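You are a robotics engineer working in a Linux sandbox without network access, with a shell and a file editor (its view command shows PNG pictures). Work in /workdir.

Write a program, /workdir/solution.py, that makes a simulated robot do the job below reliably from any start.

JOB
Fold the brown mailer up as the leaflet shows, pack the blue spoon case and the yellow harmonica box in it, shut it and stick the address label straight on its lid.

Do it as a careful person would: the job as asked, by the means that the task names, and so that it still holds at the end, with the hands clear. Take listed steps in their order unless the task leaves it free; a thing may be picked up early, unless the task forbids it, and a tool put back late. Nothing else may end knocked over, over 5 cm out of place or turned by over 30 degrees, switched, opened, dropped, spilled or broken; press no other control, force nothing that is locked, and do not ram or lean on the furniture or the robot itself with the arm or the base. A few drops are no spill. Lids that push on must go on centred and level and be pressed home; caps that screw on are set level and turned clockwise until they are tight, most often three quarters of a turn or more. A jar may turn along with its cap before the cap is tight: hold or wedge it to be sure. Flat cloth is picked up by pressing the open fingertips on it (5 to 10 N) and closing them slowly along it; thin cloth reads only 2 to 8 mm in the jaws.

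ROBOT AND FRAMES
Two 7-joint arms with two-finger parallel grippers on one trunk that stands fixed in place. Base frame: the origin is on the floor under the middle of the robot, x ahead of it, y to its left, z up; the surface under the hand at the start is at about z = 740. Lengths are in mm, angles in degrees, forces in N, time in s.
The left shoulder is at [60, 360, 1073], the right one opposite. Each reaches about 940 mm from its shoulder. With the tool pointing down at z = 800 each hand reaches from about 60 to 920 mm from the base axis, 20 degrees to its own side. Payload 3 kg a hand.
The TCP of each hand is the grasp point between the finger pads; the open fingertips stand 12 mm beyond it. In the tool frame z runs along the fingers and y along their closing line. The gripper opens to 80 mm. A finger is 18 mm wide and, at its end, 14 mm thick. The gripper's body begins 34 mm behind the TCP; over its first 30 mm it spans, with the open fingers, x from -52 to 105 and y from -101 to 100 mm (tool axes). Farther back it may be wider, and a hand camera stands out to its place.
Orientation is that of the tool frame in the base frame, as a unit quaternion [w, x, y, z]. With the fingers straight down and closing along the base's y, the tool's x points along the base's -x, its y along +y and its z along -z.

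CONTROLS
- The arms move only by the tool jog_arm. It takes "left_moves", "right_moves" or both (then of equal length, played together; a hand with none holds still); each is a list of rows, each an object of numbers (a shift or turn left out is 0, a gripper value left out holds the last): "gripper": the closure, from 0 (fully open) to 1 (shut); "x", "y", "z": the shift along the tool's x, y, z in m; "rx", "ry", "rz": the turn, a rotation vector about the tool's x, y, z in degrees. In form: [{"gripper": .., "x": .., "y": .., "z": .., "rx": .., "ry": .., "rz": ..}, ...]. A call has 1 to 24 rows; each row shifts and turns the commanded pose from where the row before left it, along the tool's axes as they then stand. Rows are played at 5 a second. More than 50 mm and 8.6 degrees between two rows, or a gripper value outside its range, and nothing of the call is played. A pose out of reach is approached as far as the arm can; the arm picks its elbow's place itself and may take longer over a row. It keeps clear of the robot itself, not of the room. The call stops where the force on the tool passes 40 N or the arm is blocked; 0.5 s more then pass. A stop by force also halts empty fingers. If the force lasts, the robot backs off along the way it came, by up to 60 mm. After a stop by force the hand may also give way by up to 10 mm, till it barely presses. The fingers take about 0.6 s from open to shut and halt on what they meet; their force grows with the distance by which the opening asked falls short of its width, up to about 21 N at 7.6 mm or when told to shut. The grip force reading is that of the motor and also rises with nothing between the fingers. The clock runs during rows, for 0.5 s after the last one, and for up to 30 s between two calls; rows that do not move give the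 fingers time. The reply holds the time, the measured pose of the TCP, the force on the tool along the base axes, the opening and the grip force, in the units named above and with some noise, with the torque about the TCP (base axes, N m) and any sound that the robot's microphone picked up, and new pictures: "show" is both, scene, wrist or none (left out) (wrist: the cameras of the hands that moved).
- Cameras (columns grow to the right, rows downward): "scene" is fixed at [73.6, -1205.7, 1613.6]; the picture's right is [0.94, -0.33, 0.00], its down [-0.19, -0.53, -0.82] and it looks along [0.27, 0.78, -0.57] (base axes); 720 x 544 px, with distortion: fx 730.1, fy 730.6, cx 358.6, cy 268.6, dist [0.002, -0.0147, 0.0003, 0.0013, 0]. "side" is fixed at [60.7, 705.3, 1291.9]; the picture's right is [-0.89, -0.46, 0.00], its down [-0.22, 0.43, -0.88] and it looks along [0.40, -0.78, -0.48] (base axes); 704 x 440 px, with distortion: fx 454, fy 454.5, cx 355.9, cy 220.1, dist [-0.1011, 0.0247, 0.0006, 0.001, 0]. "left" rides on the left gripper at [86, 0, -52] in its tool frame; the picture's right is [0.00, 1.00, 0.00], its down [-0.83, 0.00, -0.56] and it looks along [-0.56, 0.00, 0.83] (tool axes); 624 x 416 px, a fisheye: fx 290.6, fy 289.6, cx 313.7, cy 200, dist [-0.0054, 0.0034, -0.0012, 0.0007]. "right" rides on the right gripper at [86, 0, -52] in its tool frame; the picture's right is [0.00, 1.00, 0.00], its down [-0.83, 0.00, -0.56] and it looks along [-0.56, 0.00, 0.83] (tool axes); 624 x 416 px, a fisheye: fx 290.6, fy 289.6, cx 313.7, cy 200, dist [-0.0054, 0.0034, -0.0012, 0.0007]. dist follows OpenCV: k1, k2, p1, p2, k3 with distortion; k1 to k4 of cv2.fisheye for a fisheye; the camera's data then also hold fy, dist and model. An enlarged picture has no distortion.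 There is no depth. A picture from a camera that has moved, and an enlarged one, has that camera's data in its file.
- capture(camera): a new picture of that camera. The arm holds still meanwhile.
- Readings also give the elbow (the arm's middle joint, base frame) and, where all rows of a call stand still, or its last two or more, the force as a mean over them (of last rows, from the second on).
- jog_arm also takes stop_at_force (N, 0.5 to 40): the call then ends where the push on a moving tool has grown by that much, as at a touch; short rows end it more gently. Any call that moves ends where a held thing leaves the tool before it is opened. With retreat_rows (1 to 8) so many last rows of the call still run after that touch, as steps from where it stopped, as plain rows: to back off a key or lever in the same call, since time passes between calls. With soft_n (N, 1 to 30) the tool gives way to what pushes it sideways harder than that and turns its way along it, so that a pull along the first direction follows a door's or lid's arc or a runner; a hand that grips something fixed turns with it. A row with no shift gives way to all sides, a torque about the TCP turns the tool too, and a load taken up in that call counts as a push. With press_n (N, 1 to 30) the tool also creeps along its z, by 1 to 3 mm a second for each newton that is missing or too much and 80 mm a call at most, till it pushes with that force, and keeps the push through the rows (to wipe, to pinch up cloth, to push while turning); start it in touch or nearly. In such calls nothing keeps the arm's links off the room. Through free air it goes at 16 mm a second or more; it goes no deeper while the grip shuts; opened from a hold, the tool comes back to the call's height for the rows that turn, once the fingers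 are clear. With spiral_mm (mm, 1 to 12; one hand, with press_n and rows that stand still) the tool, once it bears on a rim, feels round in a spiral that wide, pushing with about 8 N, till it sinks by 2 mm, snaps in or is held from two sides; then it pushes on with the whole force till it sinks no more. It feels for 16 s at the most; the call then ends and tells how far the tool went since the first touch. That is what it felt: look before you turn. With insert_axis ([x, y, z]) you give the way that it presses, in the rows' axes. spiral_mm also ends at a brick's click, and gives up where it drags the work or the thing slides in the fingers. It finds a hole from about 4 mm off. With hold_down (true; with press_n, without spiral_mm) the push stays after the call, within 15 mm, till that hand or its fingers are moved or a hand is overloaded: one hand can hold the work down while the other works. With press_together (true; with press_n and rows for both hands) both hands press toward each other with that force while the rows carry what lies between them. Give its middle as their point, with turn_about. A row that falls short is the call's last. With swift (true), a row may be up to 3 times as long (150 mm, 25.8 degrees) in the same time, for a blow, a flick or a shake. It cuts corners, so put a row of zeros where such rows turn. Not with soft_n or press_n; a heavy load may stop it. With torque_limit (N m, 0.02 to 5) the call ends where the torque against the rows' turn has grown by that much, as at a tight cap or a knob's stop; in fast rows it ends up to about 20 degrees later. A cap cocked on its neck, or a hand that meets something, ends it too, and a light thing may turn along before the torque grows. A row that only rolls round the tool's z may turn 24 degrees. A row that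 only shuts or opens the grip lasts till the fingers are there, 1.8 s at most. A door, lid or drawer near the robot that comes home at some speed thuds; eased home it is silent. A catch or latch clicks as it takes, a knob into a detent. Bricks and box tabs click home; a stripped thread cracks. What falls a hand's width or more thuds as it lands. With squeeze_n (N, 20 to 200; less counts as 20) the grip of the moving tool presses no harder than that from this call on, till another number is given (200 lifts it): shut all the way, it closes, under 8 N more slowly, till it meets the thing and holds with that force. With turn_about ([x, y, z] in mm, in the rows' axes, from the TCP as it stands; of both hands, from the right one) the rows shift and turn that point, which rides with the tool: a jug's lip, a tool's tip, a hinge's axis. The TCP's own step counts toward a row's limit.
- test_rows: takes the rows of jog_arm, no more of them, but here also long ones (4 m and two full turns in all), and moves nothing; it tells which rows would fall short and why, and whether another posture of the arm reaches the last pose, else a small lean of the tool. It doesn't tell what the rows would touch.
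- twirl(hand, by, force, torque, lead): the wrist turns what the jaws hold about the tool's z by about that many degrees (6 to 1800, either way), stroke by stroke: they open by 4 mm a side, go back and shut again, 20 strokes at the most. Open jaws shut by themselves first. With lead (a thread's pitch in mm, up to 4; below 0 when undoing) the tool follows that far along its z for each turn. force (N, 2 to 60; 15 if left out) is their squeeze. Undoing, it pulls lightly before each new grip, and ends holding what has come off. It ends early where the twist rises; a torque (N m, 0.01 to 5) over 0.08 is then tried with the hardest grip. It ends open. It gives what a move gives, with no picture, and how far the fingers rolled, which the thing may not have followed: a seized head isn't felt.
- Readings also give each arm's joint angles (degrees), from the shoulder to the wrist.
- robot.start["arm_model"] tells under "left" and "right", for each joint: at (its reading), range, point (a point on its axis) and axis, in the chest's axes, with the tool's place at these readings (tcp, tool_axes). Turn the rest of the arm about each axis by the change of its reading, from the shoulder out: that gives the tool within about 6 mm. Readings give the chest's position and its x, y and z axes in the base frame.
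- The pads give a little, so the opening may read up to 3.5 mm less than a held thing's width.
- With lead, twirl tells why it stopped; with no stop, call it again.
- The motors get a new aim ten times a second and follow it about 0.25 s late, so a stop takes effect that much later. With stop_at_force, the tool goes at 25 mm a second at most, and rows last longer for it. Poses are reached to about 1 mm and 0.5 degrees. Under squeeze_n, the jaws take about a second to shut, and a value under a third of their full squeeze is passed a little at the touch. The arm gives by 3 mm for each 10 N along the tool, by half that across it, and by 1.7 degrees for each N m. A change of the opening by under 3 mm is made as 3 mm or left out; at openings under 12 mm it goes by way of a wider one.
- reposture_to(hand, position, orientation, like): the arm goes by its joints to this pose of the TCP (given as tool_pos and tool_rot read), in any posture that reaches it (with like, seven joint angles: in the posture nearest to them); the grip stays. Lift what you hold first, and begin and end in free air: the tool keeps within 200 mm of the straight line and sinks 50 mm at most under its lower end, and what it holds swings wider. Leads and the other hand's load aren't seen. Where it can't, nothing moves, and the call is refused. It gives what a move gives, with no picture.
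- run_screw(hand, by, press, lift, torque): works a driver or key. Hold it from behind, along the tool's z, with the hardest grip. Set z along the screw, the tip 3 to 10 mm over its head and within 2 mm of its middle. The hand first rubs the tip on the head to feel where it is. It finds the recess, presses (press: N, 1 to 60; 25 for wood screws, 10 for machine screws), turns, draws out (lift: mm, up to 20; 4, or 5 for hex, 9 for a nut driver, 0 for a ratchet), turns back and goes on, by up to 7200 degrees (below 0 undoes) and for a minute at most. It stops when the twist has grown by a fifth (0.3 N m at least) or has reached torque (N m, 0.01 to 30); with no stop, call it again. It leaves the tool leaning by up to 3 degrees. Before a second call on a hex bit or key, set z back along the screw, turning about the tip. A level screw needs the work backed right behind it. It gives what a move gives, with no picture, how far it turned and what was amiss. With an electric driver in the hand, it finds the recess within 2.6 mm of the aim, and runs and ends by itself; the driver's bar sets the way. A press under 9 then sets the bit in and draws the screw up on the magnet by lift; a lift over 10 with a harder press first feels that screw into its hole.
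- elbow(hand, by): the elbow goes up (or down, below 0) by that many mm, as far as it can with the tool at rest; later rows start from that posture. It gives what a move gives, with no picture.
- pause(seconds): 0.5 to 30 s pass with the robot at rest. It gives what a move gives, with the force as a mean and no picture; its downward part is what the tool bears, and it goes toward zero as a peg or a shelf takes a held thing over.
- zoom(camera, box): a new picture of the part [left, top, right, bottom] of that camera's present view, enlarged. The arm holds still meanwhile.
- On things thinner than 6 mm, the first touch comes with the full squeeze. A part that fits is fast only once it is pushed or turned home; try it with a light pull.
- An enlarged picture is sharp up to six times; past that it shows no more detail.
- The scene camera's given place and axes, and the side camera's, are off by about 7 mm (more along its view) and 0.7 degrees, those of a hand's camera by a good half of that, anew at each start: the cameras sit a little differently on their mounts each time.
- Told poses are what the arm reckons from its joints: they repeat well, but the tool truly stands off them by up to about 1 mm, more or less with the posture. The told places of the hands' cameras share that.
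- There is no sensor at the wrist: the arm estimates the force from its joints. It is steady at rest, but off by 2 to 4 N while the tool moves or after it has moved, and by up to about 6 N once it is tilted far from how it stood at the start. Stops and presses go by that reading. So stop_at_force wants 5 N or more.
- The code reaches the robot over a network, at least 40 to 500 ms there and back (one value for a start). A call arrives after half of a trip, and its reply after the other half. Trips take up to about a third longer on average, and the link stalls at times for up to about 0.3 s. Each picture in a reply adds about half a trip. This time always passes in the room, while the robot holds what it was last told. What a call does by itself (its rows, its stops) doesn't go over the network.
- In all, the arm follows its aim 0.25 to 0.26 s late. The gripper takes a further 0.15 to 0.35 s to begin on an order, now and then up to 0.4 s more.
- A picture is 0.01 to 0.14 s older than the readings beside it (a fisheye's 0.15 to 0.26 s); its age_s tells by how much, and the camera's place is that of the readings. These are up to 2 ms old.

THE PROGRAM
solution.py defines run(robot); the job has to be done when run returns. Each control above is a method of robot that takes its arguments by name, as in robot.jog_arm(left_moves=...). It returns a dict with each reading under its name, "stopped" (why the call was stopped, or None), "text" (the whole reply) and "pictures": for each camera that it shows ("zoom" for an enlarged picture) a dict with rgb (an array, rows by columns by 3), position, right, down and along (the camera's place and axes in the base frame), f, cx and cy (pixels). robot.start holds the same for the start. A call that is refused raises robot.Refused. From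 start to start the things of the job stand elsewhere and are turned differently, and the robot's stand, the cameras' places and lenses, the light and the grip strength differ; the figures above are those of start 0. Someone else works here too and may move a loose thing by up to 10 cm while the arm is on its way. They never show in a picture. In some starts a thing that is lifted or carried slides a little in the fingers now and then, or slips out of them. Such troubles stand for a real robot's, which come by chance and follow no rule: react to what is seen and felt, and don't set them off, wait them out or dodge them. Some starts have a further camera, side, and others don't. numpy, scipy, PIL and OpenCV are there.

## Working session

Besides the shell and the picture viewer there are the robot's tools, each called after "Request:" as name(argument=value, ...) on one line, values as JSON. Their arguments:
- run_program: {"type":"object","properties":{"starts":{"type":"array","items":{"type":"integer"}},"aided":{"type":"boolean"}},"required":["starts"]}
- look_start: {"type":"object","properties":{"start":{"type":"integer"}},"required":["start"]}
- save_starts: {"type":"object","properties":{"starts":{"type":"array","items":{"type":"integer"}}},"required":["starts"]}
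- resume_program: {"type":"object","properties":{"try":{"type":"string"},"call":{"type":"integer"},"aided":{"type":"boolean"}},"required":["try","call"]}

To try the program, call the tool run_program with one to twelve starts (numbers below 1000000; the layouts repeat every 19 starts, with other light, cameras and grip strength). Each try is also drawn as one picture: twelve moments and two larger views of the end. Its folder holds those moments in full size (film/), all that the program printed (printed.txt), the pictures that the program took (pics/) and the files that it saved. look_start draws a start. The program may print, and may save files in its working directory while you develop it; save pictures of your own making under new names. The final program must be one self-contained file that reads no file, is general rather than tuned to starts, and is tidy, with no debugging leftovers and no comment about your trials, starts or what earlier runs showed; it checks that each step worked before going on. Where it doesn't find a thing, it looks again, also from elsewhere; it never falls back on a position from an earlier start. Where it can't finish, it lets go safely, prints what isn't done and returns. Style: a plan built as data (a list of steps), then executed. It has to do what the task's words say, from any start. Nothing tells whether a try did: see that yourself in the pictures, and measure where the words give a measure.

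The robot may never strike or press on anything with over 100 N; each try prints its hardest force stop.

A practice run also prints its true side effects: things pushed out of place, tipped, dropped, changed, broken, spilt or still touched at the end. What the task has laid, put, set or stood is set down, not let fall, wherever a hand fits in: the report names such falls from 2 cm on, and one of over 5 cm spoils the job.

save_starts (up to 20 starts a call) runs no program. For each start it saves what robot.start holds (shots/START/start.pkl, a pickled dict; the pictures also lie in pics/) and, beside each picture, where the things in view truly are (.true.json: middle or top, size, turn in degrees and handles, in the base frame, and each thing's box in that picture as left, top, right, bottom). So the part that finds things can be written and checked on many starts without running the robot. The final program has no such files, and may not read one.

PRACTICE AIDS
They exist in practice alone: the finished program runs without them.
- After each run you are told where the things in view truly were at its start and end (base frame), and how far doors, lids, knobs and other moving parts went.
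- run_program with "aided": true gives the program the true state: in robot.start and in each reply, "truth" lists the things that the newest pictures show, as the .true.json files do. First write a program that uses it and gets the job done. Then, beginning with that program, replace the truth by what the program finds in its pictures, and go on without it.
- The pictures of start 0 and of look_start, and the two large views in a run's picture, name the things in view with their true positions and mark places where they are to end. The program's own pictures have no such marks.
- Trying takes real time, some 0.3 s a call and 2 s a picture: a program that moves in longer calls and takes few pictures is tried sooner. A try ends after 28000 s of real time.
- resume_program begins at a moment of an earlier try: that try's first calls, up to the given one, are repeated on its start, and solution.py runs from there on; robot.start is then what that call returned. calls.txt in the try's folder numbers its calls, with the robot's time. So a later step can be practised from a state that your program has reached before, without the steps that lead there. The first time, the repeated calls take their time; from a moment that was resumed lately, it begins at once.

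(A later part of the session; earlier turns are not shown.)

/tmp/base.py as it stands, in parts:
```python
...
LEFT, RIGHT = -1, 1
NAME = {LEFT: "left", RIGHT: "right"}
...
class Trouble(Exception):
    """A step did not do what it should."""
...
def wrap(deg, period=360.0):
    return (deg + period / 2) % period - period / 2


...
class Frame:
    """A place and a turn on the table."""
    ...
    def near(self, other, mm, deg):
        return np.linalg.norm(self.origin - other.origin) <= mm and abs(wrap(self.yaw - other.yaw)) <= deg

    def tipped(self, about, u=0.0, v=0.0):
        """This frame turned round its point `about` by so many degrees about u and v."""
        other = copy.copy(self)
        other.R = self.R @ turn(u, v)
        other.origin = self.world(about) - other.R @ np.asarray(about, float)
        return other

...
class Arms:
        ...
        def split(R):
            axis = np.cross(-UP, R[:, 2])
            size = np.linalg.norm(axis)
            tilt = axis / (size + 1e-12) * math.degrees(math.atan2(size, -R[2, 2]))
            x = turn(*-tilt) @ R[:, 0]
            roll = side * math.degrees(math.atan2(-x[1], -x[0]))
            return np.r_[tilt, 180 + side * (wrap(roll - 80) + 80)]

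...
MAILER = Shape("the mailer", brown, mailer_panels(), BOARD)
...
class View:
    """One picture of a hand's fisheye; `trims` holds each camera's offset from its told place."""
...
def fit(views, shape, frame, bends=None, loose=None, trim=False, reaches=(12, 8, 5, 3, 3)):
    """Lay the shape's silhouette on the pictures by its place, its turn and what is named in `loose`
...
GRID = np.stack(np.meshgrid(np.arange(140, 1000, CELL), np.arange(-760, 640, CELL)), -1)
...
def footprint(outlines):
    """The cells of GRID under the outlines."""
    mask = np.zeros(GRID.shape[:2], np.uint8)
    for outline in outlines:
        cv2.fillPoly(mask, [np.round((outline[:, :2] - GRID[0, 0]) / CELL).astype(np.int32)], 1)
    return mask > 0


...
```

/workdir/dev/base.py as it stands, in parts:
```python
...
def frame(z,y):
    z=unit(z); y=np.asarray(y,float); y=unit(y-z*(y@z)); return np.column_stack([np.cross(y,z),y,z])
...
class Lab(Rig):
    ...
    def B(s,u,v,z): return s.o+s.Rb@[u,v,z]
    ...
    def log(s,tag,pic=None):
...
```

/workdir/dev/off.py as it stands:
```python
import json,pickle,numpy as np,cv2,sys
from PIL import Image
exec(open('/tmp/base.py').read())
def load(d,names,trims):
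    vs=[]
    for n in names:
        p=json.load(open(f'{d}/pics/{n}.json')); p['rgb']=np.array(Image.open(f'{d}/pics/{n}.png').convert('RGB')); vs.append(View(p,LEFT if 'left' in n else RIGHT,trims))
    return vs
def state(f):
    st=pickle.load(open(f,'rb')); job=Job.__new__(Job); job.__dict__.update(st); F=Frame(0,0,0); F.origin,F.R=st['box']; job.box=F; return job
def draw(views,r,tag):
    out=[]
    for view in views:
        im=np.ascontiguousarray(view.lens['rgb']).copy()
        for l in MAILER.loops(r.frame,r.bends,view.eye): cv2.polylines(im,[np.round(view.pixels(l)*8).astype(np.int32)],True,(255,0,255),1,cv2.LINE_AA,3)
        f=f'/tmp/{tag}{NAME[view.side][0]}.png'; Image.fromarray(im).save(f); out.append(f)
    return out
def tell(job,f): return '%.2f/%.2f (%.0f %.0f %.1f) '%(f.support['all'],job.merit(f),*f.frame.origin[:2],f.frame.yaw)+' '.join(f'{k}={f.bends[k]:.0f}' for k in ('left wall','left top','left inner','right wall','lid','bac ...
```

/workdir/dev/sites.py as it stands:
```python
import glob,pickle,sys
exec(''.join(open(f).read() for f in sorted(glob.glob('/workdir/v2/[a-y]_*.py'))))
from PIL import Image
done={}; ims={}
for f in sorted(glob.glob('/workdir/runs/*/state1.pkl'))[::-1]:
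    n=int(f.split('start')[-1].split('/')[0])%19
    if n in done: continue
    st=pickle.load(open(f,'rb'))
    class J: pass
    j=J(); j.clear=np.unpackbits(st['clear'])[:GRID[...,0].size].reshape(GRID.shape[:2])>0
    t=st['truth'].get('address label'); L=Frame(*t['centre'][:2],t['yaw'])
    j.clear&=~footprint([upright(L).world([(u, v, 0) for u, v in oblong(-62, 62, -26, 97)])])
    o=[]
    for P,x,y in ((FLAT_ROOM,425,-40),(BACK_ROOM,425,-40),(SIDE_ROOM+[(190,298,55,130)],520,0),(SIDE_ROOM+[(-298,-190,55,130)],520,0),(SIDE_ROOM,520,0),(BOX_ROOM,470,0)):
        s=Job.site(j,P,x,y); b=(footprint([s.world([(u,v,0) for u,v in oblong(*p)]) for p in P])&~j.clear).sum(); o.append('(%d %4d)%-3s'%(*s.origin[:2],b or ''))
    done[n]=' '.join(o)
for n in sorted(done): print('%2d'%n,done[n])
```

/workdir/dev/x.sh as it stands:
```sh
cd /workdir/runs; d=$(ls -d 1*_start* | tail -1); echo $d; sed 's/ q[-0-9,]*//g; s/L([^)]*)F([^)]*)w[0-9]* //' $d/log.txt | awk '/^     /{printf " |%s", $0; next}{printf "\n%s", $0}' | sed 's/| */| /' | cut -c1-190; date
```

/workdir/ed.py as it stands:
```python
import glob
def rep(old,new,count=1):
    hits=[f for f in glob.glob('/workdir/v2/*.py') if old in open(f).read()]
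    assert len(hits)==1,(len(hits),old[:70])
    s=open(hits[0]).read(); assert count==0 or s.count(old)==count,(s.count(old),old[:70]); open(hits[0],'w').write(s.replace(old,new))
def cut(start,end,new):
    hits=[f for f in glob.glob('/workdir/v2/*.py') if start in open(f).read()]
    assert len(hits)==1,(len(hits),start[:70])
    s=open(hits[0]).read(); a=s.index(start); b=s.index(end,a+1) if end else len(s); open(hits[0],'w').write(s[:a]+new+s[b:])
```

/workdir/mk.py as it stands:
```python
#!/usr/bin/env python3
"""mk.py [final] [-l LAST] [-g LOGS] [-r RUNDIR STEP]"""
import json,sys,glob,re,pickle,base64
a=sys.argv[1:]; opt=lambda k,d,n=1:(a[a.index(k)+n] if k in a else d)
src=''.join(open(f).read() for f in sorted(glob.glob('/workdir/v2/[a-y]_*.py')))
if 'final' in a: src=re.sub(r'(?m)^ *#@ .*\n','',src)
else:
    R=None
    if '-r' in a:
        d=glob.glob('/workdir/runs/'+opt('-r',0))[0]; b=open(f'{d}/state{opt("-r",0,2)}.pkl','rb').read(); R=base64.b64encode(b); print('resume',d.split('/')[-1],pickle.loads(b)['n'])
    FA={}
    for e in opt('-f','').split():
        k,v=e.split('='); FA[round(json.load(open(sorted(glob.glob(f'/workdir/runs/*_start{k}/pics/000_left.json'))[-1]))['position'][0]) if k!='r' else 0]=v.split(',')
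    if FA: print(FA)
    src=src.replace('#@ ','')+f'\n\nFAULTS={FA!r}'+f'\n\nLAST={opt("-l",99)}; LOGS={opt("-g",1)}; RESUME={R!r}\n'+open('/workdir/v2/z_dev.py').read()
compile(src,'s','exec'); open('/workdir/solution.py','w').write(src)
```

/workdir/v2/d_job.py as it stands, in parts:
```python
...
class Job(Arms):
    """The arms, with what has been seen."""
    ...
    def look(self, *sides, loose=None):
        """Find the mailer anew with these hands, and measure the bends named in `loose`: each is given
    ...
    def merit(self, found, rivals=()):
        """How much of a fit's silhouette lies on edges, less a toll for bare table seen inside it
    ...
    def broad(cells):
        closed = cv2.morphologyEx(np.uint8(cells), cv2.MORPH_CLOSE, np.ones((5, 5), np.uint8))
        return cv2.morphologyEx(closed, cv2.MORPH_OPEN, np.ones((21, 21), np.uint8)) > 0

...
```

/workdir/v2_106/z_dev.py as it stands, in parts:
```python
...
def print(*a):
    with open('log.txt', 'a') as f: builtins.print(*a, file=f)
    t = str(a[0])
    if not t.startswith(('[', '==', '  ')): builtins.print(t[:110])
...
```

View /tmp/v.png

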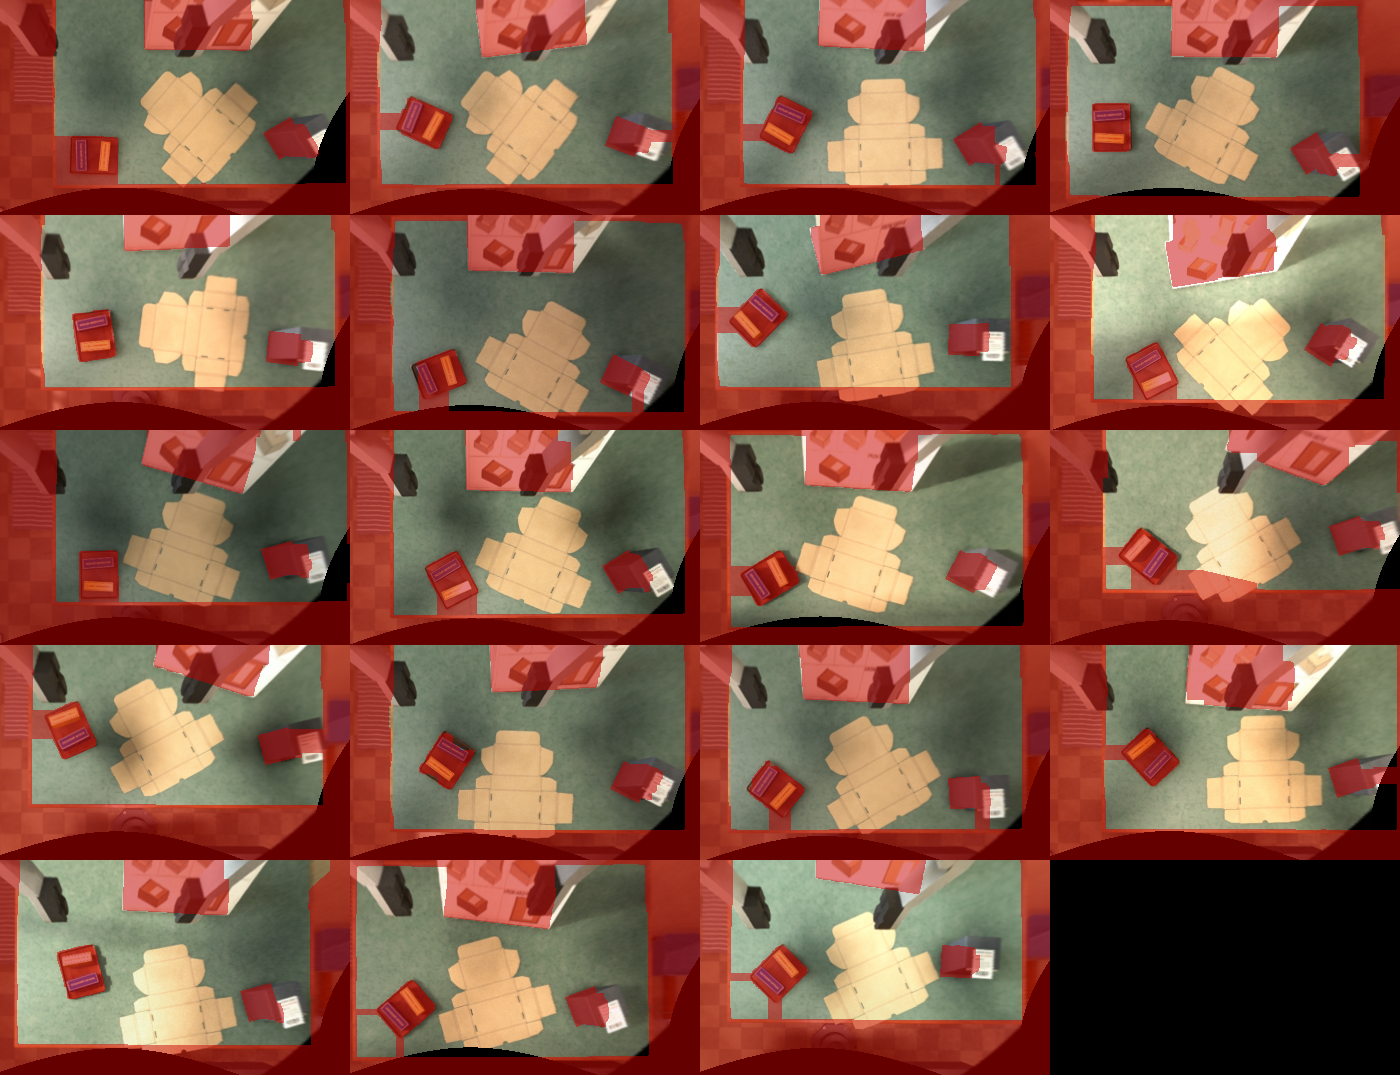

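```bash
cd /workdir; python3 - <<'E'
from ed import rep
rep('''    table = footprint([cv2.convexHull(np.float32(GRID[seen]))[:, 0]])
''','''    table = footprint([cv2.boxPoints(cv2.minAreaRect(np.float32(GRID[seen])))])
''')
rep('''    if job.bends["front"] < 9:''','''    if job.bends["front"] < 35:''')
E
./mk.py final; cp solution.py /tmp/base.py; python3 /tmp/sites.py | cut -c1-110; sed 's/ q[-0-9,]*//g' runs/116_start95/log.txt | awk '/^== 7 /{f=1} f' | cut -c1-200 | sed -n 11,70p
```

```text
0 edge [264, 264, 264]  (424  -76) (424  -76) (524    0) (524    0) (524    0) (468  -36)
1 edge [264, 264, 264]  (424  -40) (424  -40) (520  -12) (520  -12) (520  -12) (468    0)
2 edge [260, 260, 260]  (424  -40) (424  -40) (520  -52) (528  -52) (520  -52) (468  -12)
3 edge [212, 212, 216]  (424  -40) (424  -40) (520    0) (520    0) (520    0) (468    0)
4 edge [312, 312, 312]  (460  -68) (424  -68) (520  -68) (508 -112) (520  -68) (468  -28)
5 edge [212, 212, 212]  (424  -60) (424  -60) (528    0) (528    0) (528    0) (472   -8)
6 edge [312, 312, 312]  (428  -40 b338) (424  -40) (520    0) (520  -12) (520    0) (472    0)
                       (460  -40) (424  -40) (520    0) (520  -12) (520    0) (468    0)
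7 edge [260, 260, 264]  (432 -100 b24) (428 -104 b31) (528  -52) (528  -52 b97) (528  -52) (472  -48)
                       (420 -108) (420 -108) (528  -52) (496  -68) (528  -52) (472  -48)
8 edge [312, 312, 312]  (460  -80) (404  -80) (520  -76) (520  -76) (520  -76) (468  -40)
9 edge [264, 264, 264]  (424 -116) (408 -116) (524  -64) (524  -64) (524  -64) (472  -60)
10 edge [216, 216, 216]  (424  -40) (416  -40 b29) (520    0) (520    0) (520    0) (468    0)
                       (424  -40) (408  -40) (520    0) (520    0) (520    0) (472    0)
11 edge [364, 372, 380]  (492 -112 b261) (432 -112 b181) (508 -112) (508 -112) (508 -112) (468  -72)
                       (520 -112 b4) (452 -112) (508 -112) (508 -112) (508 -112) (472  -72)
12 edge [360, 360, 360]  (508  -40) (432  -40) (520    0) (520  -48) (520    0) (472    0)
13 edge [260, 260, 260]  (424  -60) (424  -60) (516 -100) (524 -100 b3) (516 -100) (468  -60)
14 edge [264, 264, 264]  (424  -40) (420  -40) (520    0) (520    0) (520    0) (468    0)
15 edge [264, 264, 264]  (416  -84) (392  -56) (500 -120) (536 -120 b3) (500 -120) (468  -80)
16 edge [260, 260, 260]  (424  -40) (424  -40) (520  -24) (528  -60) (520  -24) (468    0)
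17 edge [212, 212, 212]  (416   16) (380   16) (528  -16 b1) (520    8) (520    0 b2) (472    0)
18 edge [360, 360, 360]  (492  -40 b64) (432  -40) (520  -28 b7) (532  -68) (520  -32) (468    0)
                       (508  -40) (432  -40) (520  -28 b7) (532  -68) (520  -32) (468    0)
[192] astride L(-100 24 39)F(0 -1 1)w14 R(92 -30 60)F(1 -1 0)w57 box(-153 8 22|-7|19) rfear=77 fron=86 rwall=27 rtop=2 rinne=2 back=48
[195] 240     L(-100 24 39)F(1 -0 0)w14 R(87 -30 30)F(-0 1 0)w36 box(-166 12 1|-7|0) rwall=24
[197] 250     L(-100 24 39)F(1 -0 0)w14 R(92 -30 29)F(1 1 -0)w26 box(-166 12 1|-7|0) 
[200] shut    L(-100 24 39)F(-0 -0 1)w14 R(99 -31 36)F(-1 1 -1)w4 box(-166 12 1|-7|0) 
fold the right side: the right wall is not in the jaws
   at ['fold_first_side:1147', 'fold_side:1087', 'press_tabs:1103']
[201] FAILED  L(-100 24 39)F(-0 -0 1)w14 R(99 -31 36)F(-1 1 -1)w4 box(-166 12 1|-7|0) 
[212] look    sup 0.11/-0.21 moved(-93 -54|18.6) base~-1 back~48 rwall~48 rtop~51 rinne~18 | box(-48 86 1|-26|0) 
[218] look    sup 0.62/0.61 moved(-165 12|-7.0) back~48 rwall~24 rtop~1 rinne~-1 | box(-2 -0 1|-0|0) 
      site [520.   0.] blocked 0
  TEXT[219] right hand out of reach, approached as far as the arm can: row 12 (row 12: the arm would meet the other arm; short by 15.0 mm and 1.0 degrees)
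fold the right side: an arm fell short of its pose
   at ['fold_first_side:1143', 'carry:890', 'take_front:860']
[220] FAILED  L(23 13 342)F(-0 -0 0)w80 R(107 -49 254)F(1 2 1)w40 box(-2 -0 1|-0|0) 
[228] look    sup 0.55/0.54 moved(-1 -0|0.1) back~48 rtop~3 | box(-0 0 1|-1|0) 
      site [520.   0.] blocked 0
[232] pinch   L(-138 5 242)F(-1 -0 0)w80 R(76 -63 47)F(1 2 0)w3 box(-1 2 2|-1|0) fron=89 rwall=14
      via [530.8 167.7] -96 [528.7 134.1] [520.   0.] cost 59 instead of 65
[238] look    sup 0.57/0.53 moved(2 2|0.6) back~46 lid~1 | box(-3 -0 2|-1|0) 
[243] righted L(-101 22 38)F(-1 2 -0)w3 R(73 -67 46)F(3 -3 -1)w3 box(-2 -1 2|-1|0) back=90
[250] look    sup 0.41/0.38 moved(3 -3|-1.6) back~88 | box(-4 -0 2|1|1) rwall=18
[253] look    sup 0.27/0.26 moved(-30 2|1.2) back~90 | box(24 2 18|2|23) lwall=23
      rolls 88 23/90:-0.54 15/90:-0.47 5/90:-1.05 23/82:-0.71 23/64:-0.69 23/53:-0.94
fold the right side: the mailer has slipped in the jaws
   at ['fold_first_side:1147', 'fold_side:1076', 'raise_side:1049']
[255] FAILED  L(-109 23 39)F(0 1 0)w3 R(136 25 241)F(-1 1 -1)w80 box(-3 5 15|4|8) lwall=10
[263] look    sup 0.59/0.57 moved(-6 1|3.5) back~54 rwall~17 | box(-1 -1 1|0|0) rtop=1 rinne=1 back=55
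      site [520.   0.] blocked 0
[267] pinch   L(-133 25 242)F(-1 1 1)w80 R(75 -65 48)F(-0 0 2)w3 box(0 1 2|-1|0) 
      via [521.1   0.4] -87 [545.2   0.3] [520.   0.] cost 32 instead of 56
[273] look    sup 0.60/0.57 moved(3 1|0.5) back~51 | box(-3 -1 2|-0|0) 
[278] righted L(-101 23 38)F(-3 2 1)w3 R(72 -66 48)F(4 -2 2)w3 box(-2 -2 2|-0|0) rwall=14 back=90
[284] look    sup 0.59/0.58 moved(-1 -3|-1.1) back~88 | box(0 -1 2|-0|0) rwall=18
[287] look    sup 0.49/0.48 moved(-8 5|2.2) back~89 | box(2 -1 2|0|23) lwall=24
      rolls 88 23/89:0.10 15/90:-0.56 5/90:-1.15 23/88:0.10 23/69:-0.25 23/54:-0.47
      back 6.2
[290] rolled  L(-114 23 37)F(-0 0 1)w3 R(255 -23 101)F(1 -0 -0)w0 box(-6 5 43|4|23) 
[293] raised  L(-99 23 38)F(-1 0 1)w3 R(166 -23 97)F(3 1 -0)w0 box(6 10 3|6|1) rfear=84 rwall=62 rtop=5 rinne=5 lwall=10 lbear=86
[296] astride L(-103 25 38)F(-9 2 1)w3 R(96 -29 63)F(11 -1 8)w58 box(4 19 1|10|0) rfear=106 fron=92 rwall=38 rtop=6 rinne=1 lbear=83
  TEXT[297] stopped in row 6 (right hand): the force on the tool changed by as much as was asked; the commanded pose now lies on the row's line, as far along as the tool go
fold the right side: stopped in row 6 (right hand): the force on the tool changed by as much as was asked; the commanded pose now lies on the row's line, as far along as the tool got
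   at ['fold_first_side:1147', 'fold_side:1080', 'go:186']
[298] FAILED  L(-105 26 38)F(-4 2 0)w3 R(94 -28 59)F(3 -0 3)w52 box(2 20 1|10|0) rfear=97
Not done: fold the right side; fold the left side; lay the lid back; fold the right wing; fold the left wing; pack the spoon case; push it to the back; pack the harmonica box; crease the tuck flap; sh
```

```bash
cd /workdir; sed 's/ q[-0-9,]*//g' runs/116_start100/log.txt | awk '/^== 7 /{f=1} /^== 8 /{f=0} f' | cut -c1-200 | sed -n 10,70p
```

```text
[184] rolled  L(-115 24 37)F(1 1 4)w3 R(255 -29 100)F(2 2 -1)w0 box(-7 3 43|1|24) 
[187] raised  L(-100 24 39)F(-2 -0 4)w3 R(166 -28 96)F(3 1 0)w0 box(1 3 3|1|1) lwall=10 rwall=56 rtop=7 rinne=6
fold the right side: INJECTED raised
   at ['fold_first_side:1147', 'fold_side:1076', 'raise_side:1057']
[188] FAILED  L(-100 24 39)F(-2 -0 4)w3 R(166 -28 96)F(3 1 0)w0 box(1 3 3|1|1) 
[198] look    sup 0.68/0.68 moved(-49 -34|-4.2) base~-39 back~48 rwall~24 rtop~8 rinne~-5 | box(-0 13 41|0|39) back=49 rwall=26 rtop=1 rinne=1
      site [528.   0.] blocked 0
[202] pinch   L(-94 46 241)F(0 -1 1)w80 R(76 -6 118)F(-1 2 1)w3 box(1 14 41|0|38) 
      via [493.2  49. ] -94 [548.5  11.1] [528.   0.] cost 49 instead of 103
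[208] look    sup 0.55/0.54 moved(2 1|-0.1) lid~2 | box(-2 -0 2|0|0) 
[213] righted L(-101 23 39)F(-2 1 3)w3 R(74 -65 48)F(1 1 6)w3 box(-1 -0 1|0|0) back=90
[220] look    sup 0.73/0.72 moved(0 -2|-0.2) back~88 | box(-0 0 1|0|0) 
[223] look    sup 0.64/0.64 moved(-10 2|0.0) | box(4 -0 2|1|24) lwall=24
      rolls 88 23/88:0.12 15/89:-1.17 5/88:-1.39 23/88:0.12 23/65:-0.43 23/50:-0.63
      back 0.0
[226] rolled  L(-116 25 38)F(1 -2 6)w3 R(255 -30 101)F(0 1 -0)w0 box(-8 2 43|1|24) 
[229] raised  L(-101 25 40)F(-1 -0 4)w3 R(166 -29 97)F(4 1 -1)w0 box(-0 3 3|1|1) lwall=10 rwall=57 rtop=6 rinne=5
[232] astride L(-101 26 39)F(-1 -0 6)w3 R(92 -29 61)F(3 1 0)w57 box(-0 4 1|1|0) rwall=90 rtop=74 rinne=12
[235] 240     L(-101 26 39)F(-2 0 5)w3 R(88 -30 31)F(-1 1 3)w36 box(-1 4 1|1|0) rtop=99 rinne=47
  TEXT[236] stopped in row 3 (right hand): the held thing left the tool; the commanded pose is now the measured one
[238] 250     L(-102 26 39)F(1 -2 2)w3 R(92 -29 30)F(-2 1 3)w26 box(-1 4 1|1|0) rinne=59
[242] shut    L(-102 26 40)F(-0 1 -0)w3 R(100 -29 35)F(-0 -1 -3)w10 box(-1 4 2|1|0) rtop=69 rinne=109
  TEXT[243] heard: click, click
[243] z12     L(-102 26 39)F(-1 1 -1)w3 R(100 -28 31)F(3 -2 17)w10 box(-1 4 1|1|0) rtop=80 rinne=100
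[246] seated  L(-102 26 39)F(-1 -0 -1)w3 R(99 -29 28)F(0 -4 15)w16 box(-1 4 1|1|0) rtop=89 rinne=91
[253] look    sup 0.59/0.59 moved(-3 3|0.4) lid~-2 | box(2 1 2|1|0) 
      shows right wall 0.85 of 2698
```

```bash
cd /workdir; python3 - <<'E'
from ed import rep
rep('''    table = footprint([cv2.boxPoints(cv2.minAreaRect(np.float32(GRID[seen])))])
    return broad(bare | blank & table)
''','''    edge = GRID[table, 0].min(initial=400)
    return broad(bare | (blank & (GRID[..., 0] >= edge)))
''')
rep('''    seen = broad(bare) & (pieces ==''','''    table = broad(bare) & (pieces ==''')
rep('''            if self.merit(found) > 0.22:
                self.box, self.bends = found.frame, found.bends
                return
        raise Trouble("the mailer is not to be seen as it should lie")
''','''            if self.merit(found) > 0.22:
                far = not found.frame.near(self.box, 45, 180)
                self.box, self.bends = found.frame, found.bends
                if far and again:
                    self.look(*sides, loose=loose, again=False)
                return
        raise Trouble("the mailer is not to be seen as it should lie")
''')
rep('''    def look(self, *sides, loose=None):
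        """Find the mailer anew with these hands, and measure the bends named in `loose`: each is given
        with its spread, or with several angles at which it may stand."""
''','''    def look(self, *sides, loose=None, again=True):
        """Find the mailer anew with these hands, and measure the bends named in `loose`: each is given
        with its spread, or with several angles at which it may stand. If it has moved far, look again from over it."""
''')
E
grep -n "job.look([A-Za-z-]" v2/*.py | grep -v "look(loose"; ./mk.py final; cp solution.py /tmp/base.py; python3 /tmp/sites.py | cut -c1-110 | grep -A1 "^11\|^6 \|^18"; sed -n '/^def free_table/,/^def survey/p' v2/d_job.py
```

```text
6 edge [312, 312, 312]  (428  -40 b338) (424  -40) (520    0) (520  -12) (520    0) (472    0)
                       (460  -40) (424  -40) (520    0) (520  -12) (520    0) (468    0)
--
11 edge [364, 360, 360]  (492 -112 b64) (432 -112) (508 -112) (508 -112) (508 -112) (468  -72)
                       (508 -112) (432 -112) (508 -112) (508 -112) (508 -112) (468  -72)
--
18 edge [360, 360, 360]  (492  -40 b64) (432  -40) (520  -28 b7) (532  -68) (520  -32) (468    0)
                       (508  -40) (432  -40) (520  -28 b7) (532  -68) (520  -32) (468    0)
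def free_table(bare, blank):
    """The cells that are seen bare, and those under the blank as far as it does not overhang the table's edge."""
    def broad(cells):
        closed = cv2.morphologyEx(np.uint8(cells), cv2.MORPH_CLOSE, np.ones((5, 5), np.uint8))
        return cv2.morphologyEx(closed, cv2.MORPH_OPEN, np.ones((21, 21), np.uint8)) > 0

    pieces = cv2.connectedComponents(np.uint8(broad(bare | blank)))[1]
    table = broad(bare) & (pieces == np.bincount(pieces[blank]).argmax())
    edge = GRID[table, 0].min(initial=400)
    return broad(bare | (blank & (GRID[..., 0] >= edge)))


def survey(job):
```

```bash
cd /workdir; cat > /tmp/t.py <<'E'
exec(open('/workdir/dev/off.py').read())
import glob,re,os
from multiprocessing import Pool
cases=[]
for lg in sorted(glob.glob('/workdir/runs/1[01]*_start*/log.txt')):
    d=os.path.dirname(lg); L=open(lg).read().split('\n'); looks=[]
    for l in L:
        m=re.match(r'\[(\d+)\] look',l)
        if m: looks.append(int(m.group(1))); last=l
        if l.startswith('      rolls') and len(looks)>1: cases.append((d,looks[-2],looks[-1],last))
def one(c):
    d,a,b,l=c; A=pickle.load(open(f'{d}/fit{a:03d}.pkl','rb')); B=pickle.load(open(f'{d}/fit{b:03d}.pkl','rb'))
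    job=Job.__new__(Job); job.trims=B['trims']; job.box=Frame(0,0,0); job.box.origin,job.box.R=A['frame']; job.bends=A['bends']
    job.views=views=[View(x,s,job.trims) for x,s in B['views']]; side=views[0].side; locked=side==LEFT
    rolled=lambda r: job.box.tipped((-side*103,0,0),v=-side*r); back=job.bends['back']
    guesses=[(23,0),(15,0),(5,0)]+[(23,s) for s in (10,22,35) if not locked]; o=''
    wall=NAME[side]+' wall'; other=NAME[-side]+' wall'
    for mode in (0,1):
        loose={} if locked else {'back':8}
        if mode: loose[wall]=6
        fits=[fit(views,MAILER,rolled(r),{**job.bends,'back':back-s,**({other:r} if mode and not locked else {})},loose) for r,s in guesses]
        ms=[job.merit(f,fits) for f in fits]; k=int(np.argmax(ms)); f=fits[k]
        ok=guesses[k][0]==23 and f.bends['back']>=back-7
        rival=max(m for m,g,ff in zip(ms,guesses,fits) if (g[0]==23 and ff.bends['back']>=back-7)!=ok)
        o+=' | %s %.2f vs %.2f swing %.1f wall %.0f'%('ok  ' if ok else 'SLIP',ms[k],rival,side*wrap(f.frame.yaw-job.box.yaw),f.bends[wall])
    T=B['truth']; tw=[v['now'] for k,v in T.items() if k.endswith(NAME[side]+' outer wall')]
    return d[-12:]+' %d %s true tilt %s yaw %.0f wall %.0f'%(b,NAME[side][0],T['brown mailer']['tilt'],side*wrap(T['brown mailer']['yaw']-job.box.yaw),tw[0])+o
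with Pool(4) as p:
    for r in p.map(one,cases): print(r)
E
OMP_NUM_THREADS=1 python3 /tmp/t.py; nproc
```

```text
/105_start79 197 r true tilt 23 yaw 1 wall 0 | ok   0.67 vs -0.08 swing 0.6 wall 0 | ok   0.70 vs 0.01 swing 0.6 wall 0
/105_start79 240 l true tilt 24 yaw -2 wall 10 | ok   0.19 vs -0.34 swing -0.4 wall 0 | ok   0.74 vs -0.30 swing -1.0 wall 11
/105_start81 179 r true tilt 23 yaw 1 wall 0 | ok   0.32 vs -0.29 swing 1.9 wall 0 | ok   0.32 vs -0.14 swing 1.5 wall -2
/105_start81 257 l true tilt 24 yaw 0 wall 9 | ok   0.09 vs -0.38 swing 0.0 wall 0 | ok   0.58 vs -0.43 swing 0.0 wall 10
/105_start82 183 r true tilt 23 yaw 1 wall 0 | ok   0.50 vs -0.01 swing 1.7 wall 0 | ok   0.57 vs 0.07 swing 1.8 wall 1
/105_start82 267 l true tilt 24 yaw 0 wall 9 | ok   0.26 vs -0.34 swing 0.7 wall 0 | ok   0.77 vs -0.42 swing 0.1 wall 11
/105_start83 184 r true tilt 23 yaw 0 wall 0 | ok   0.56 vs 0.00 swing 0.6 wall 0 | ok   0.58 vs 0.06 swing 0.8 wall 0
/105_start84 186 r true tilt 24 yaw 1 wall 0 | ok   0.34 vs -0.11 swing 0.8 wall 0 | ok   0.37 vs -0.09 swing 1.0 wall 1
/105_start84 270 l true tilt 24 yaw 1 wall 9 | ok   0.17 vs -0.38 swing 1.0 wall 0 | ok   0.69 vs -0.44 swing 0.4 wall 12
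/105_start85 189 r true tilt 12 yaw 3 wall 0 | SLIP 0.08 vs -0.60 swing 1.7 wall 0 | SLIP 0.32 vs -0.08 swing 3.1 wall -10
/105_start85 224 r true tilt 24 yaw 2 wall 0 | ok   0.38 vs -0.17 swing 1.8 wall -8 | ok   0.43 vs -0.10 swing 2.0 wall -6
/105_start85 268 l true tilt 24 yaw 1 wall 10 | ok   0.19 vs -0.38 swing 0.4 wall 0 | ok   0.71 vs -0.45 swing -0.0 wall 12
/105_start86 182 r true tilt 23 yaw 1 wall 0 | ok   0.23 vs -0.14 swing 1.4 wall 0 | ok   0.36 vs -0.13 swing 1.6 wall 1
/105_start86 335 l true tilt 24 yaw 0 wall 8 | ok   0.19 vs -0.42 swing 0.7 wall 0 | ok   0.68 vs -0.45 swing 0.4 wall 10
/105_start88 186 r true tilt 23 yaw 2 wall 0 | ok   0.23 vs -0.21 swing 1.6 wall 0 | ok   0.34 vs -0.22 swing 1.8 wall 1
/105_start88 270 l true tilt 24 yaw 0 wall 9 | ok   0.19 vs -0.49 swing 1.0 wall 0 | ok   0.72 vs -0.57 swing 0.5 wall 12
/105_start89 201 r true tilt 23 yaw 2 wall 0 | ok   0.44 vs -0.09 swing 1.2 wall 0 | ok   0.50 vs -0.04 swing 1.5 wall 1
/105_start89 277 l true tilt 24 yaw 0 wall 9 | ok   0.22 vs -0.47 swing 0.8 wall 0 | ok   0.76 vs -0.53 swing 0.3 wall 11
/105_start92 182 r true tilt 23 yaw 1 wall 0 | ok   0.43 vs -0.05 swing 1.6 wall 0 | ok   0.45 vs -0.04 swing 1.6 wall 0
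/105_start92 225 l true tilt 23 yaw -0 wall 9 | ok   0.24 vs -0.35 swing 0.8 wall 0 | ok   0.75 vs -0.26 swing 0.1 wall 10
107_start100 170 r true tilt 23 yaw 0 wall 0 | ok   0.45 vs -0.10 swing 0.4 wall 0 | ok   0.51 vs -0.04 swing 0.4 wall 1
107_start100 206 l true tilt 24 yaw 0 wall 10 | ok   0.21 vs -0.43 swing 0.4 wall 0 | ok   0.77 vs -0.41 swing 0.2 wall 11
107_start101 186 r true tilt 23 yaw 2 wall 0 | ok   0.43 vs -0.09 swing 1.7 wall 0 | ok   0.54 vs -0.02 swing 1.7 wall 0
107_start101 222 l true tilt 24 yaw -1 wall 10 | ok   0.20 vs -0.35 swing 0.3 wall 0 | ok   0.70 vs 0.18 swing -0.2 wall 11
107_start102 175 r true tilt 24 yaw 2 wall 0 | ok   0.39 vs -0.03 swing 2.0 wall 0 | ok   0.43 vs -0.00 swing 2.1 wall 1
107_start102 220 l true tilt 24 yaw 1 wall 10 | ok   0.12 vs -0.43 swing 1.5 wall 0 | ok   0.66 vs -0.51 swing 0.8 wall 12
/107_start95 180 r true tilt 24 yaw 0 wall 0 | ok   0.33 vs -0.10 swing 0.9 wall 0 | ok   0.44 vs -0.03 swing 1.1 wall 1
/107_start95 226 l true tilt 24 yaw 1 wall 10 | ok   0.20 vs -0.37 swing 1.1 wall 0 | ok   0.74 vs -0.43 swing 0.8 wall 11
115_start100 172 r true tilt 23 yaw 0 wall 0 | ok   0.47 vs -0.12 swing 0.2 wall 0 | ok   0.52 vs -0.08 swing 0.3 wall 1
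115_start101 173 r true tilt 23 yaw 1 wall 0 | ok   0.44 vs -0.09 swing 1.0 wall 0 | ok   0.51 vs -0.03 swing 1.1 wall 1
115_start102 196 r true tilt 23 yaw 2 wall 0 | ok   0.36 vs -0.05 swing 1.6 wall 0 | ok   0.44 vs 0.03 swing 1.6 wall 0
115_start102 240 l true tilt 24 yaw 1 wall 9 | ok   0.17 vs -0.43 swing 0.9 wall 0 | ok   0.44 vs -0.49 swing -0.1 wall 10
115_start102 275 l true tilt 7 yaw 0 wall 17 | SLIP 0.44 vs -0.60 swing 0.8 wall 5 | SLIP 0.47 vs -0.23 swing 0.3 wall -13
115_start102 298 l true tilt 24 yaw 1 wall 18 | ok   0.56 vs -0.49 swing 1.5 wall 10 | ok   0.64 vs -0.45 swing 0.9 wall 12
/115_start95 179 r true tilt 23 yaw 2 wall 0 | ok   0.29 vs -0.07 swing 1.4 wall 0 | ok   0.40 vs -0.02 swing 1.7 wall 1
116_start100 181 r true tilt 24 yaw 1 wall 0 | ok   0.30 vs -0.17 swing 0.1 wall 0 | ok   0.44 vs -0.08 swing 0.9 wall 2
116_start100 223 r true tilt 24 yaw 1 wall 25 | ok   0.12 vs -0.43 swing 0.0 wall 24 | ok   0.19 vs -0.49 swing 0.7 wall 24
116_start100 267 l true tilt 24 yaw 0 wall 10 | ok   0.13 vs -0.46 swing 1.0 wall 0 | ok   0.72 vs -0.51 swing 0.7 wall 13
116_start102 189 r true tilt 23 yaw 2 wall 0 | ok   0.51 vs 0.05 swing 2.2 wall 0 | ok   0.55 vs 0.10 swing 2.1 wall -1
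116_start102 233 l true tilt 24 yaw 0 wall 9 | ok   0.20 vs -0.40 swing 1.1 wall 0 | ok   0.42 vs -0.23 swing -0.0 wall 11
/116_start95 182 r true tilt 23 yaw 1 wall 0 | ok   0.32 vs -0.10 swing 0.6 wall 0 | ok   0.40 vs -0.11 swing 0.8 wall 1
/116_start95 253 r true tilt 23 yaw 3 wall 18 | SLIP -0.47 vs -0.54 swing 1.2 wall 24 | ok   0.24 vs -0.61 swing 2.9 wall 19
/116_start95 287 r true tilt 23 yaw 3 wall 18 | ok   0.10 vs -0.25 swing 2.2 wall 17 | ok   0.27 vs -0.20 swing 2.7 wall 19
2
```

```bash
cd /workdir; python3 - <<'E'
from ed import rep
rep('''    guesses = [(23, 0), (15, 0), (5, 0)] + [(23, sag) for sag in (10, 22, 35) if not job.locked]
    fits = [fit(views, MAILER, rolled(roll), {**job.bends, "back": back - sag}, {} if job.locked else {"back": 8})
            for roll, sag in guesses]
''','''    loose = {NAME[side] + " wall": 6}
    guesses = [(roll, {}) for roll in (23, 15, 5)]
    if not job.locked:      # the other side still lies on the table
        loose["back"] = 8
        guesses = [(roll, {"back": back - sag, NAME[-side] + " wall": roll})
                   for roll, sag in ((23, 0), (15, 0), (5, 0), (23, 10), (23, 22), (23, 35))]
    fits = [fit(views, MAILER, rolled(roll), {**job.bends, **bends}, loose) for roll, bends in guesses]
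''')
E
./mk.py final; python3 -m pyflakes solution.py; awk 'length>125' solution.py; wc -l solution.py; cp solution.py dev/final_117.py; rm -rf v2_117; cp -r v2 v2_117; sed -n '/^def roll_up/,/^def side_finger/p' solution.py
```

```text
1537 solution.py
def roll_up(job, side, rolled):
    """The other hand rolls the mailer, to lift this side off the table. If it slips in the jaws, the mailer
    rolls less or its back wall sags; then it is set down again. Gives how far this side has swung back."""
    held, back = job.aim[-side], job.bends["back"]
    job.go(-side, *(job.box.carry(held, rolled(a)) for a in (12, 24)), step=12)
    views = job.photograph(side)
    loose = {NAME[side] + " wall": 6}
    guesses = [(roll, {}) for roll in (23, 15, 5)]
    if not job.locked:      # the other side still lies on the table
        loose["back"] = 8
        guesses = [(roll, {"back": back - sag, NAME[-side] + " wall": roll})
                   for roll, sag in ((23, 0), (15, 0), (5, 0), (23, 10), (23, 22), (23, 35))]
    fits = [fit(views, MAILER, rolled(roll), {**job.bends, **bends}, loose) for roll, bends in guesses]
    found, (roll, _) = max(zip(fits, guesses), key=lambda pair: job.merit(pair[0], fits))
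    if roll < 23 or found.bends["back"] < back - 7:
        job.go(-side, *(job.box.carry(held, rolled(a)) for a in span(24, 23 - roll, 6)), step=12)
        raise Trouble("the mailer has slipped in the jaws")
    return side * wrap(found.frame.yaw - job.box.yaw)


def side_finger(job, side, u, z, camera, lean, width=0, back=0):
python3.13: No module named pyflakes
```

Request:
run_program(starts=[105,106,107,108,109,110,111,112,113,114,120,121])

```text
start 105: the program ran to its end; ended at 874 s after 442 calls; force stops 0; side effects: none; picture: runs/117_start105/film.png
truly, at the start (base frame, mm): brown mailer middle [423.0, 21.0, 741.0], turned -108.0 degrees; blue spoon case middle [384.0, 392.0, 756.0], turned -146.0 degrees; brown mailer inside top [426.0, 20.0, 743.0], turned -108.0 degrees; yellow harmonica box middle [429.0, 317.0, 757.0], turned -153.0 degrees; address label middle [398.0, -409.0, 815.0], turned -118.0 degrees; brown mailer right back ear middle [471.0, -129.0, 741.0], turned to 0.0 degrees (shut 90.0, open 0.0); brown mailer right lid wing middle [566.0, -145.0, 741.0], turned to 0.0 degrees (shut 90.0, open 0.0); brown mailer back wall middle [512.0, -7.0, 741.0], turned to -0.0 degrees (shut 90.0, open 0.0); brown mailer right outer wall middle [382.0, -105.0, 741.0], turned to 0.0 degrees (shut 90.0, open 0.0); brown mailer lid middle [599.0, -36.0, 741.0], turned to 0.0 degrees (shut 90.0, open 0.0); brown mailer right wall top middle [372.0, -136.0, 741.0], turned to 0.0 degrees (shut 90.0, open 0.0); brown mailer right inner wall middle [362.0, -167.0, 741.0], turned to 0.0 degrees (shut 90.0, open 0.0); sold tray middle [407.0, 354.0, 745.0], turned -149.0 degrees; brown mailer left inner wall middle [484.0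, 210.0, 741.0], turned to 0.0 degrees (shut 90.0, open 0.0); brown mailer tuck flap middle [683.0, -63.0, 741.0], turned to -0.0 degrees (shut 90.0, open 0.0); brown mailer left wall top middle [474.0, 179.0, 741.0], turned to 0.0 degrees (shut 90.0, open 0.0)
truly, at the end (base frame, mm): brown mailer middle [465.0, 7.0, 741.0], turned -92.0 degrees; blue spoon case middle [505.0, 9.0, 754.0], turned -92.0 degrees; brown mailer inside top [469.0, 7.0, 743.0], turned -92.0 degrees; yellow harmonica box middle [448.0, 10.0, 755.0], turned 88.0 degrees; address label middle [462.0, -15.0, 800.0], turned -92.0 degrees; brown mailer right wall top middle [461.0, -93.0, 801.0], turned to 88.5 degrees (shut 90.0, open 0.0); brown mailer left wall top middle [469.0, 108.0, 801.0], turned to 85.9 degrees (shut 90.0, open 0.0); brown mailer right lid wing middle [462.0, -84.0, 776.0], turned to 91.7 degrees (shut 90.0, open 0.0); brown mailer left lid wing middle [468.0, 99.0, 776.0], turned to 92.2 degrees (shut 90.0, open 0.0); brown mailer right outer wall middle [461.0, -96.0, 771.0], turned to 89.5 degrees (shut 90.0, open 0.0); brown mailer right inner wall middle [461.0, -89.0, 772.0], turned to 90.8 degrees (shut 90.0, open 0.0); brown mailer left outer wall middle [469.0, 111.0, 771.0], turned to 89.5 degrees (shut 90.0, open 0.0); brown mailer right back ear middle [496.0, -94.0, 769.0], turned to 89.6 degrees (shut 90.0, open 0.0); brown mailer left inner wall middle [468.0, 104.0, 772.0], turned to 93.4 degrees (shut 90.0, open 0.0); brown mailer left back ear middle [504.0, 106.0, 769.0], turned to 89.6 degrees (shut 90.0, open 0.0); brown mailer left front ear middle [433.0, 109.0, 770.0], turned to 89.6 degrees (shut 90.0, open 0.0)
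truly, parts that move: brown mailer right back ear turns from 90 (shut) to 0 (open) degrees: 0 at the start, 0 to 154.3 on the way, 89.6 at the end; brown mailer right lid wing turns from 90 (shut) to 0 (open) degrees: 0 at the start, -1.5 to 160.8 on the way, 91.7 at the end; brown mailer back wall turns from 90 (shut) to 0 (open) degrees: -0 at the start, -0 to 106.8 on the way, 90.6 at the end; brown mailer right outer wall turns from 90 (shut) to 0 (open) degrees: 0 at the start, 0 to 90.4 on the way, 89.5 at the end; brown mailer lid turns from 90 (shut) to 0 (open) degrees: 0 at the start, -110.8 to 91.5 on the way, 91.5 at the end; brown mailer right wall top turns from 90 (shut) to 0 (open) degrees: 0 at the start, 0 to 99.2 on the way, 88.5 at the end; brown mailer right inner wall turns from 90 (shut) to 0 (open) degrees: 0 at the start, 0 to 104.2 on the way, 90.8 at the end; brown mailer left inner wall turns from 90 (shut) to 0 (open) degrees: 0 at the start, 0 to 108.6 on the way, 93.4 at the end
The mailer is folded, packed, shut and labelled.

start 106: the program ran to its end; ended at 780 s after 442 calls; force stops 0; side effects: none; picture: runs/117_start106/film.png
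truly, at the start (base frame, mm): brown mailer middle [482.0, -138.0, 741.0], turned -60.0 degrees; blue spoon case middle [464.0, 212.0, 756.0], turned -36.0 degrees; brown mailer inside top [486.0, -136.0, 743.0], turned -60.0 degrees; yellow harmonica box middle [519.0, 280.0, 757.0], turned -43.0 degrees; address label middle [541.0, -571.0, 815.0], turned -71.0 degrees; brown mailer right inner wall middle [583.0, -309.0, 741.0], turned to 0.0 degrees (shut 90.0, open 0.0); brown mailer right wall top middle [566.0, -281.0, 741.0], turned to 0.0 degrees (shut 90.0, open 0.0); brown mailer right outer wall middle [550.0, -253.0, 741.0], turned to 0.0 degrees (shut 90.0, open 0.0); brown mailer right front ear middle [468.0, -296.0, 741.0], turned to -0.0 degrees (shut 90.0, open 0.0); brown mailer left back ear middle [497.0, 19.0, 741.0], turned to 0.0 degrees (shut 90.0, open 0.0); brown mailer left wall top middle [398.0, 5.0, 741.0], turned to 0.0 degrees (shut 90.0, open 0.0); brown mailer left inner wall middle [382.0, 33.0, 741.0], turned to 0.0 degrees (shut 90.0, open 0.0); brown mailer left lid wing middle [586.0, 55.0, 741.0], turned to 0.0 degrees (shut 90.0, open 0.0); brown mailer left outer wall middle [415.0, -24.0, 741.0], turned to 0.0 degrees (shut 90.0, open 0.0); brown mailer right back ear middle [627.0, -202.0, 741.0], turned to 0.0 degrees (shut 90.0, open 0.0); sold tray middle [491.0, 246.0, 745.0], turned -39.0 degrees
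truly, at the end (base frame, mm): brown mailer middle [460.0, -65.0, 741.0], turned -87.0 degrees; blue spoon case middle [499.0, -64.0, 754.0], turned -87.0 degrees; brown mailer inside top [464.0, -65.0, 743.0], turned -87.0 degrees; yellow harmonica box middle [439.0, -69.0, 755.0], turned -85.0 degrees; address label middle [459.0, -84.0, 800.0], turned -87.0 degrees; brown mailer left wall top middle [455.0, 35.0, 801.0], turned to 87.4 degrees (shut 90.0, open 0.0); brown mailer right wall top middle [464.0, -165.0, 801.0], turned to 90.0 degrees (shut 90.0, open 0.0); brown mailer left lid wing middle [456.0, 26.0, 776.0], turned to 90.7 degrees (shut 90.0, open 0.0); brown mailer right lid wing middle [464.0, -157.0, 776.0], turned to 90.9 degrees (shut 90.0, open 0.0); brown mailer left outer wall middle [455.0, 38.0, 771.0], turned to 89.5 degrees (shut 90.0, open 0.0); brown mailer right outer wall middle [464.0, -169.0, 771.0], turned to 89.5 degrees (shut 90.0, open 0.0); brown mailer left inner wall middle [455.0, 31.0, 772.0], turned to 91.9 degrees (shut 90.0, open 0.0); brown mailer left back ear middle [490.0, 36.0, 769.0], turned to 89.6 degrees (shut 90.0, open 0.0); brown mailer right inner wall middle [464.0, -162.0, 771.0], turned to 89.3 degrees (shut 90.0, open 0.0); brown mailer right back ear middle [499.0, -164.0, 769.0], turned to 89.6 degrees (shut 90.0, open 0.0); brown mailer right front ear middle [429.0, -167.0, 770.0], turned to 89.6 degrees (shut 90.0, open 0.0)
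truly, parts that move: brown mailer right inner wall turns from 90 (shut) to 0 (open) degrees: 0 at the start, 0 to 109 on the way, 89.3 at the end; brown mailer right wall top turns from 90 (shut) to 0 (open) degrees: 0 at the start, 0 to 99.1 on the way, 90 at the end; brown mailer right outer wall turns from 90 (shut) to 0 (open) degrees: 0 at the start, 0 to 90.4 on the way, 89.5 at the end; brown mailer right front ear turns from 90 (shut) to 0 (open) degrees: -0 at the start, -44.5 to 155.6 on the way, 89.6 at the end; brown mailer left back ear turns from 90 (shut) to 0 (open) degrees: 0 at the start, 0 to 154.7 on the way, 89.6 at the end; brown mailer left wall top turns from 90 (shut) to 0 (open) degrees: 0 at the start, 0 to 99.5 on the way, 87.4 at the end; brown mailer left inner wall turns from 90 (shut) to 0 (open) degrees: 0 at the start, 0 to 109.2 on the way, 91.9 at the end; brown mailer left lid wing turns from 90 (shut) to 0 (open) degrees: 0 at the start, -1.5 to 159.1 on the way, 90.7 at the end
The mailer is folded, packed, shut and labelled.

start 107: the program ran to its end; ended at 893 s after 479 calls; force stops 1, the hardest at 40 N; side effects: none; picture: runs/117_start107/film.png
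truly, at the start (base frame, mm): brown mailer middle [563.0, -28.0, 741.0], turned -61.0 degrees; blue spoon case middle [613.0, 336.0, 756.0], turned -63.0 degrees; brown mailer inside top [566.0, -26.0, 743.0], turned -61.0 degrees; yellow harmonica box middle [693.0, 371.0, 757.0], turned -70.0 degrees; address label middle [560.0, -474.0, 815.0], turned -77.0 degrees; brown mailer right front ear middle [543.0, -185.0, 741.0], turned to -0.0 degrees (shut 90.0, open 0.0); brown mailer right wall top middle [642.0, -174.0, 741.0], turned to 0.0 degrees (shut 90.0, open 0.0); brown mailer right outer wall middle [626.0, -145.0, 741.0], turned to 0.0 degrees (shut 90.0, open 0.0); brown mailer right inner wall middle [657.0, -202.0, 741.0], turned to 0.0 degrees (shut 90.0, open 0.0); brown mailer front wall middle [481.0, -73.0, 741.0], turned to 0.0 degrees (shut 90.0, open 0.0); brown mailer left inner wall middle [468.0, 146.0, 741.0], turned to 0.0 degrees (shut 90.0, open 0.0); brown mailer left wall top middle [483.0, 117.0, 741.0], turned to 0.0 degrees (shut 90.0, open 0.0); brown mailer left back ear middle [582.0, 129.0, 741.0], turned to 0.0 degrees (shut 90.0, open 0.0); brown mailer right back ear middle [705.0, -97.0, 741.0], turned to 0.0 degrees (shut 90.0, open 0.0); sold tray middle [653.0, 354.0, 745.0], turned -66.0 degrees; brown mailer left outer wall middle [499.0, 88.0, 741.0], turned to 0.0 degrees (shut 90.0, open 0.0)
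truly, at the end (base frame, mm): brown mailer middle [465.0, 6.0, 741.0], turned -89.0 degrees; blue spoon case middle [506.0, 7.0, 754.0], turned -89.0 degrees; brown mailer inside top [469.0, 6.0, 743.0], turned -89.0 degrees; yellow harmonica box middle [448.0, 4.0, 755.0], turned -89.0 degrees; address label middle [463.0, -13.0, 800.0], turned -89.0 degrees; brown mailer left wall top middle [463.0, 106.0, 801.0], turned to 87.6 degrees (shut 90.0, open 0.0); brown mailer right wall top middle [467.0, -95.0, 801.0], turned to 88.5 degrees (shut 90.0, open 0.0); brown mailer left lid wing middle [464.0, 97.0, 776.0], turned to 92.6 degrees (shut 90.0, open 0.0); brown mailer right lid wing middle [467.0, -85.0, 776.0], turned to 93.4 degrees (shut 90.0, open 0.0); brown mailer left outer wall middle [463.0, 109.0, 771.0], turned to 89.5 degrees (shut 90.0, open 0.0); brown mailer right outer wall middle [467.0, -98.0, 771.0], turned to 89.5 degrees (shut 90.0, open 0.0); brown mailer left inner wall middle [463.0, 102.0, 772.0], turned to 91.7 degrees (shut 90.0, open 0.0); brown mailer right inner wall middle [467.0, -91.0, 772.0], turned to 90.8 degrees (shut 90.0, open 0.0); brown mailer left back ear middle [498.0, 106.0, 769.0], turned to 89.6 degrees (shut 90.0, open 0.0); brown mailer right back ear middle [502.0, -94.0, 769.0], turned to 89.6 degrees (shut 90.0, open 0.0); brown mailer right front ear middle [432.0, -95.0, 770.0], turned to 89.6 degrees (shut 90.0, open 0.0)
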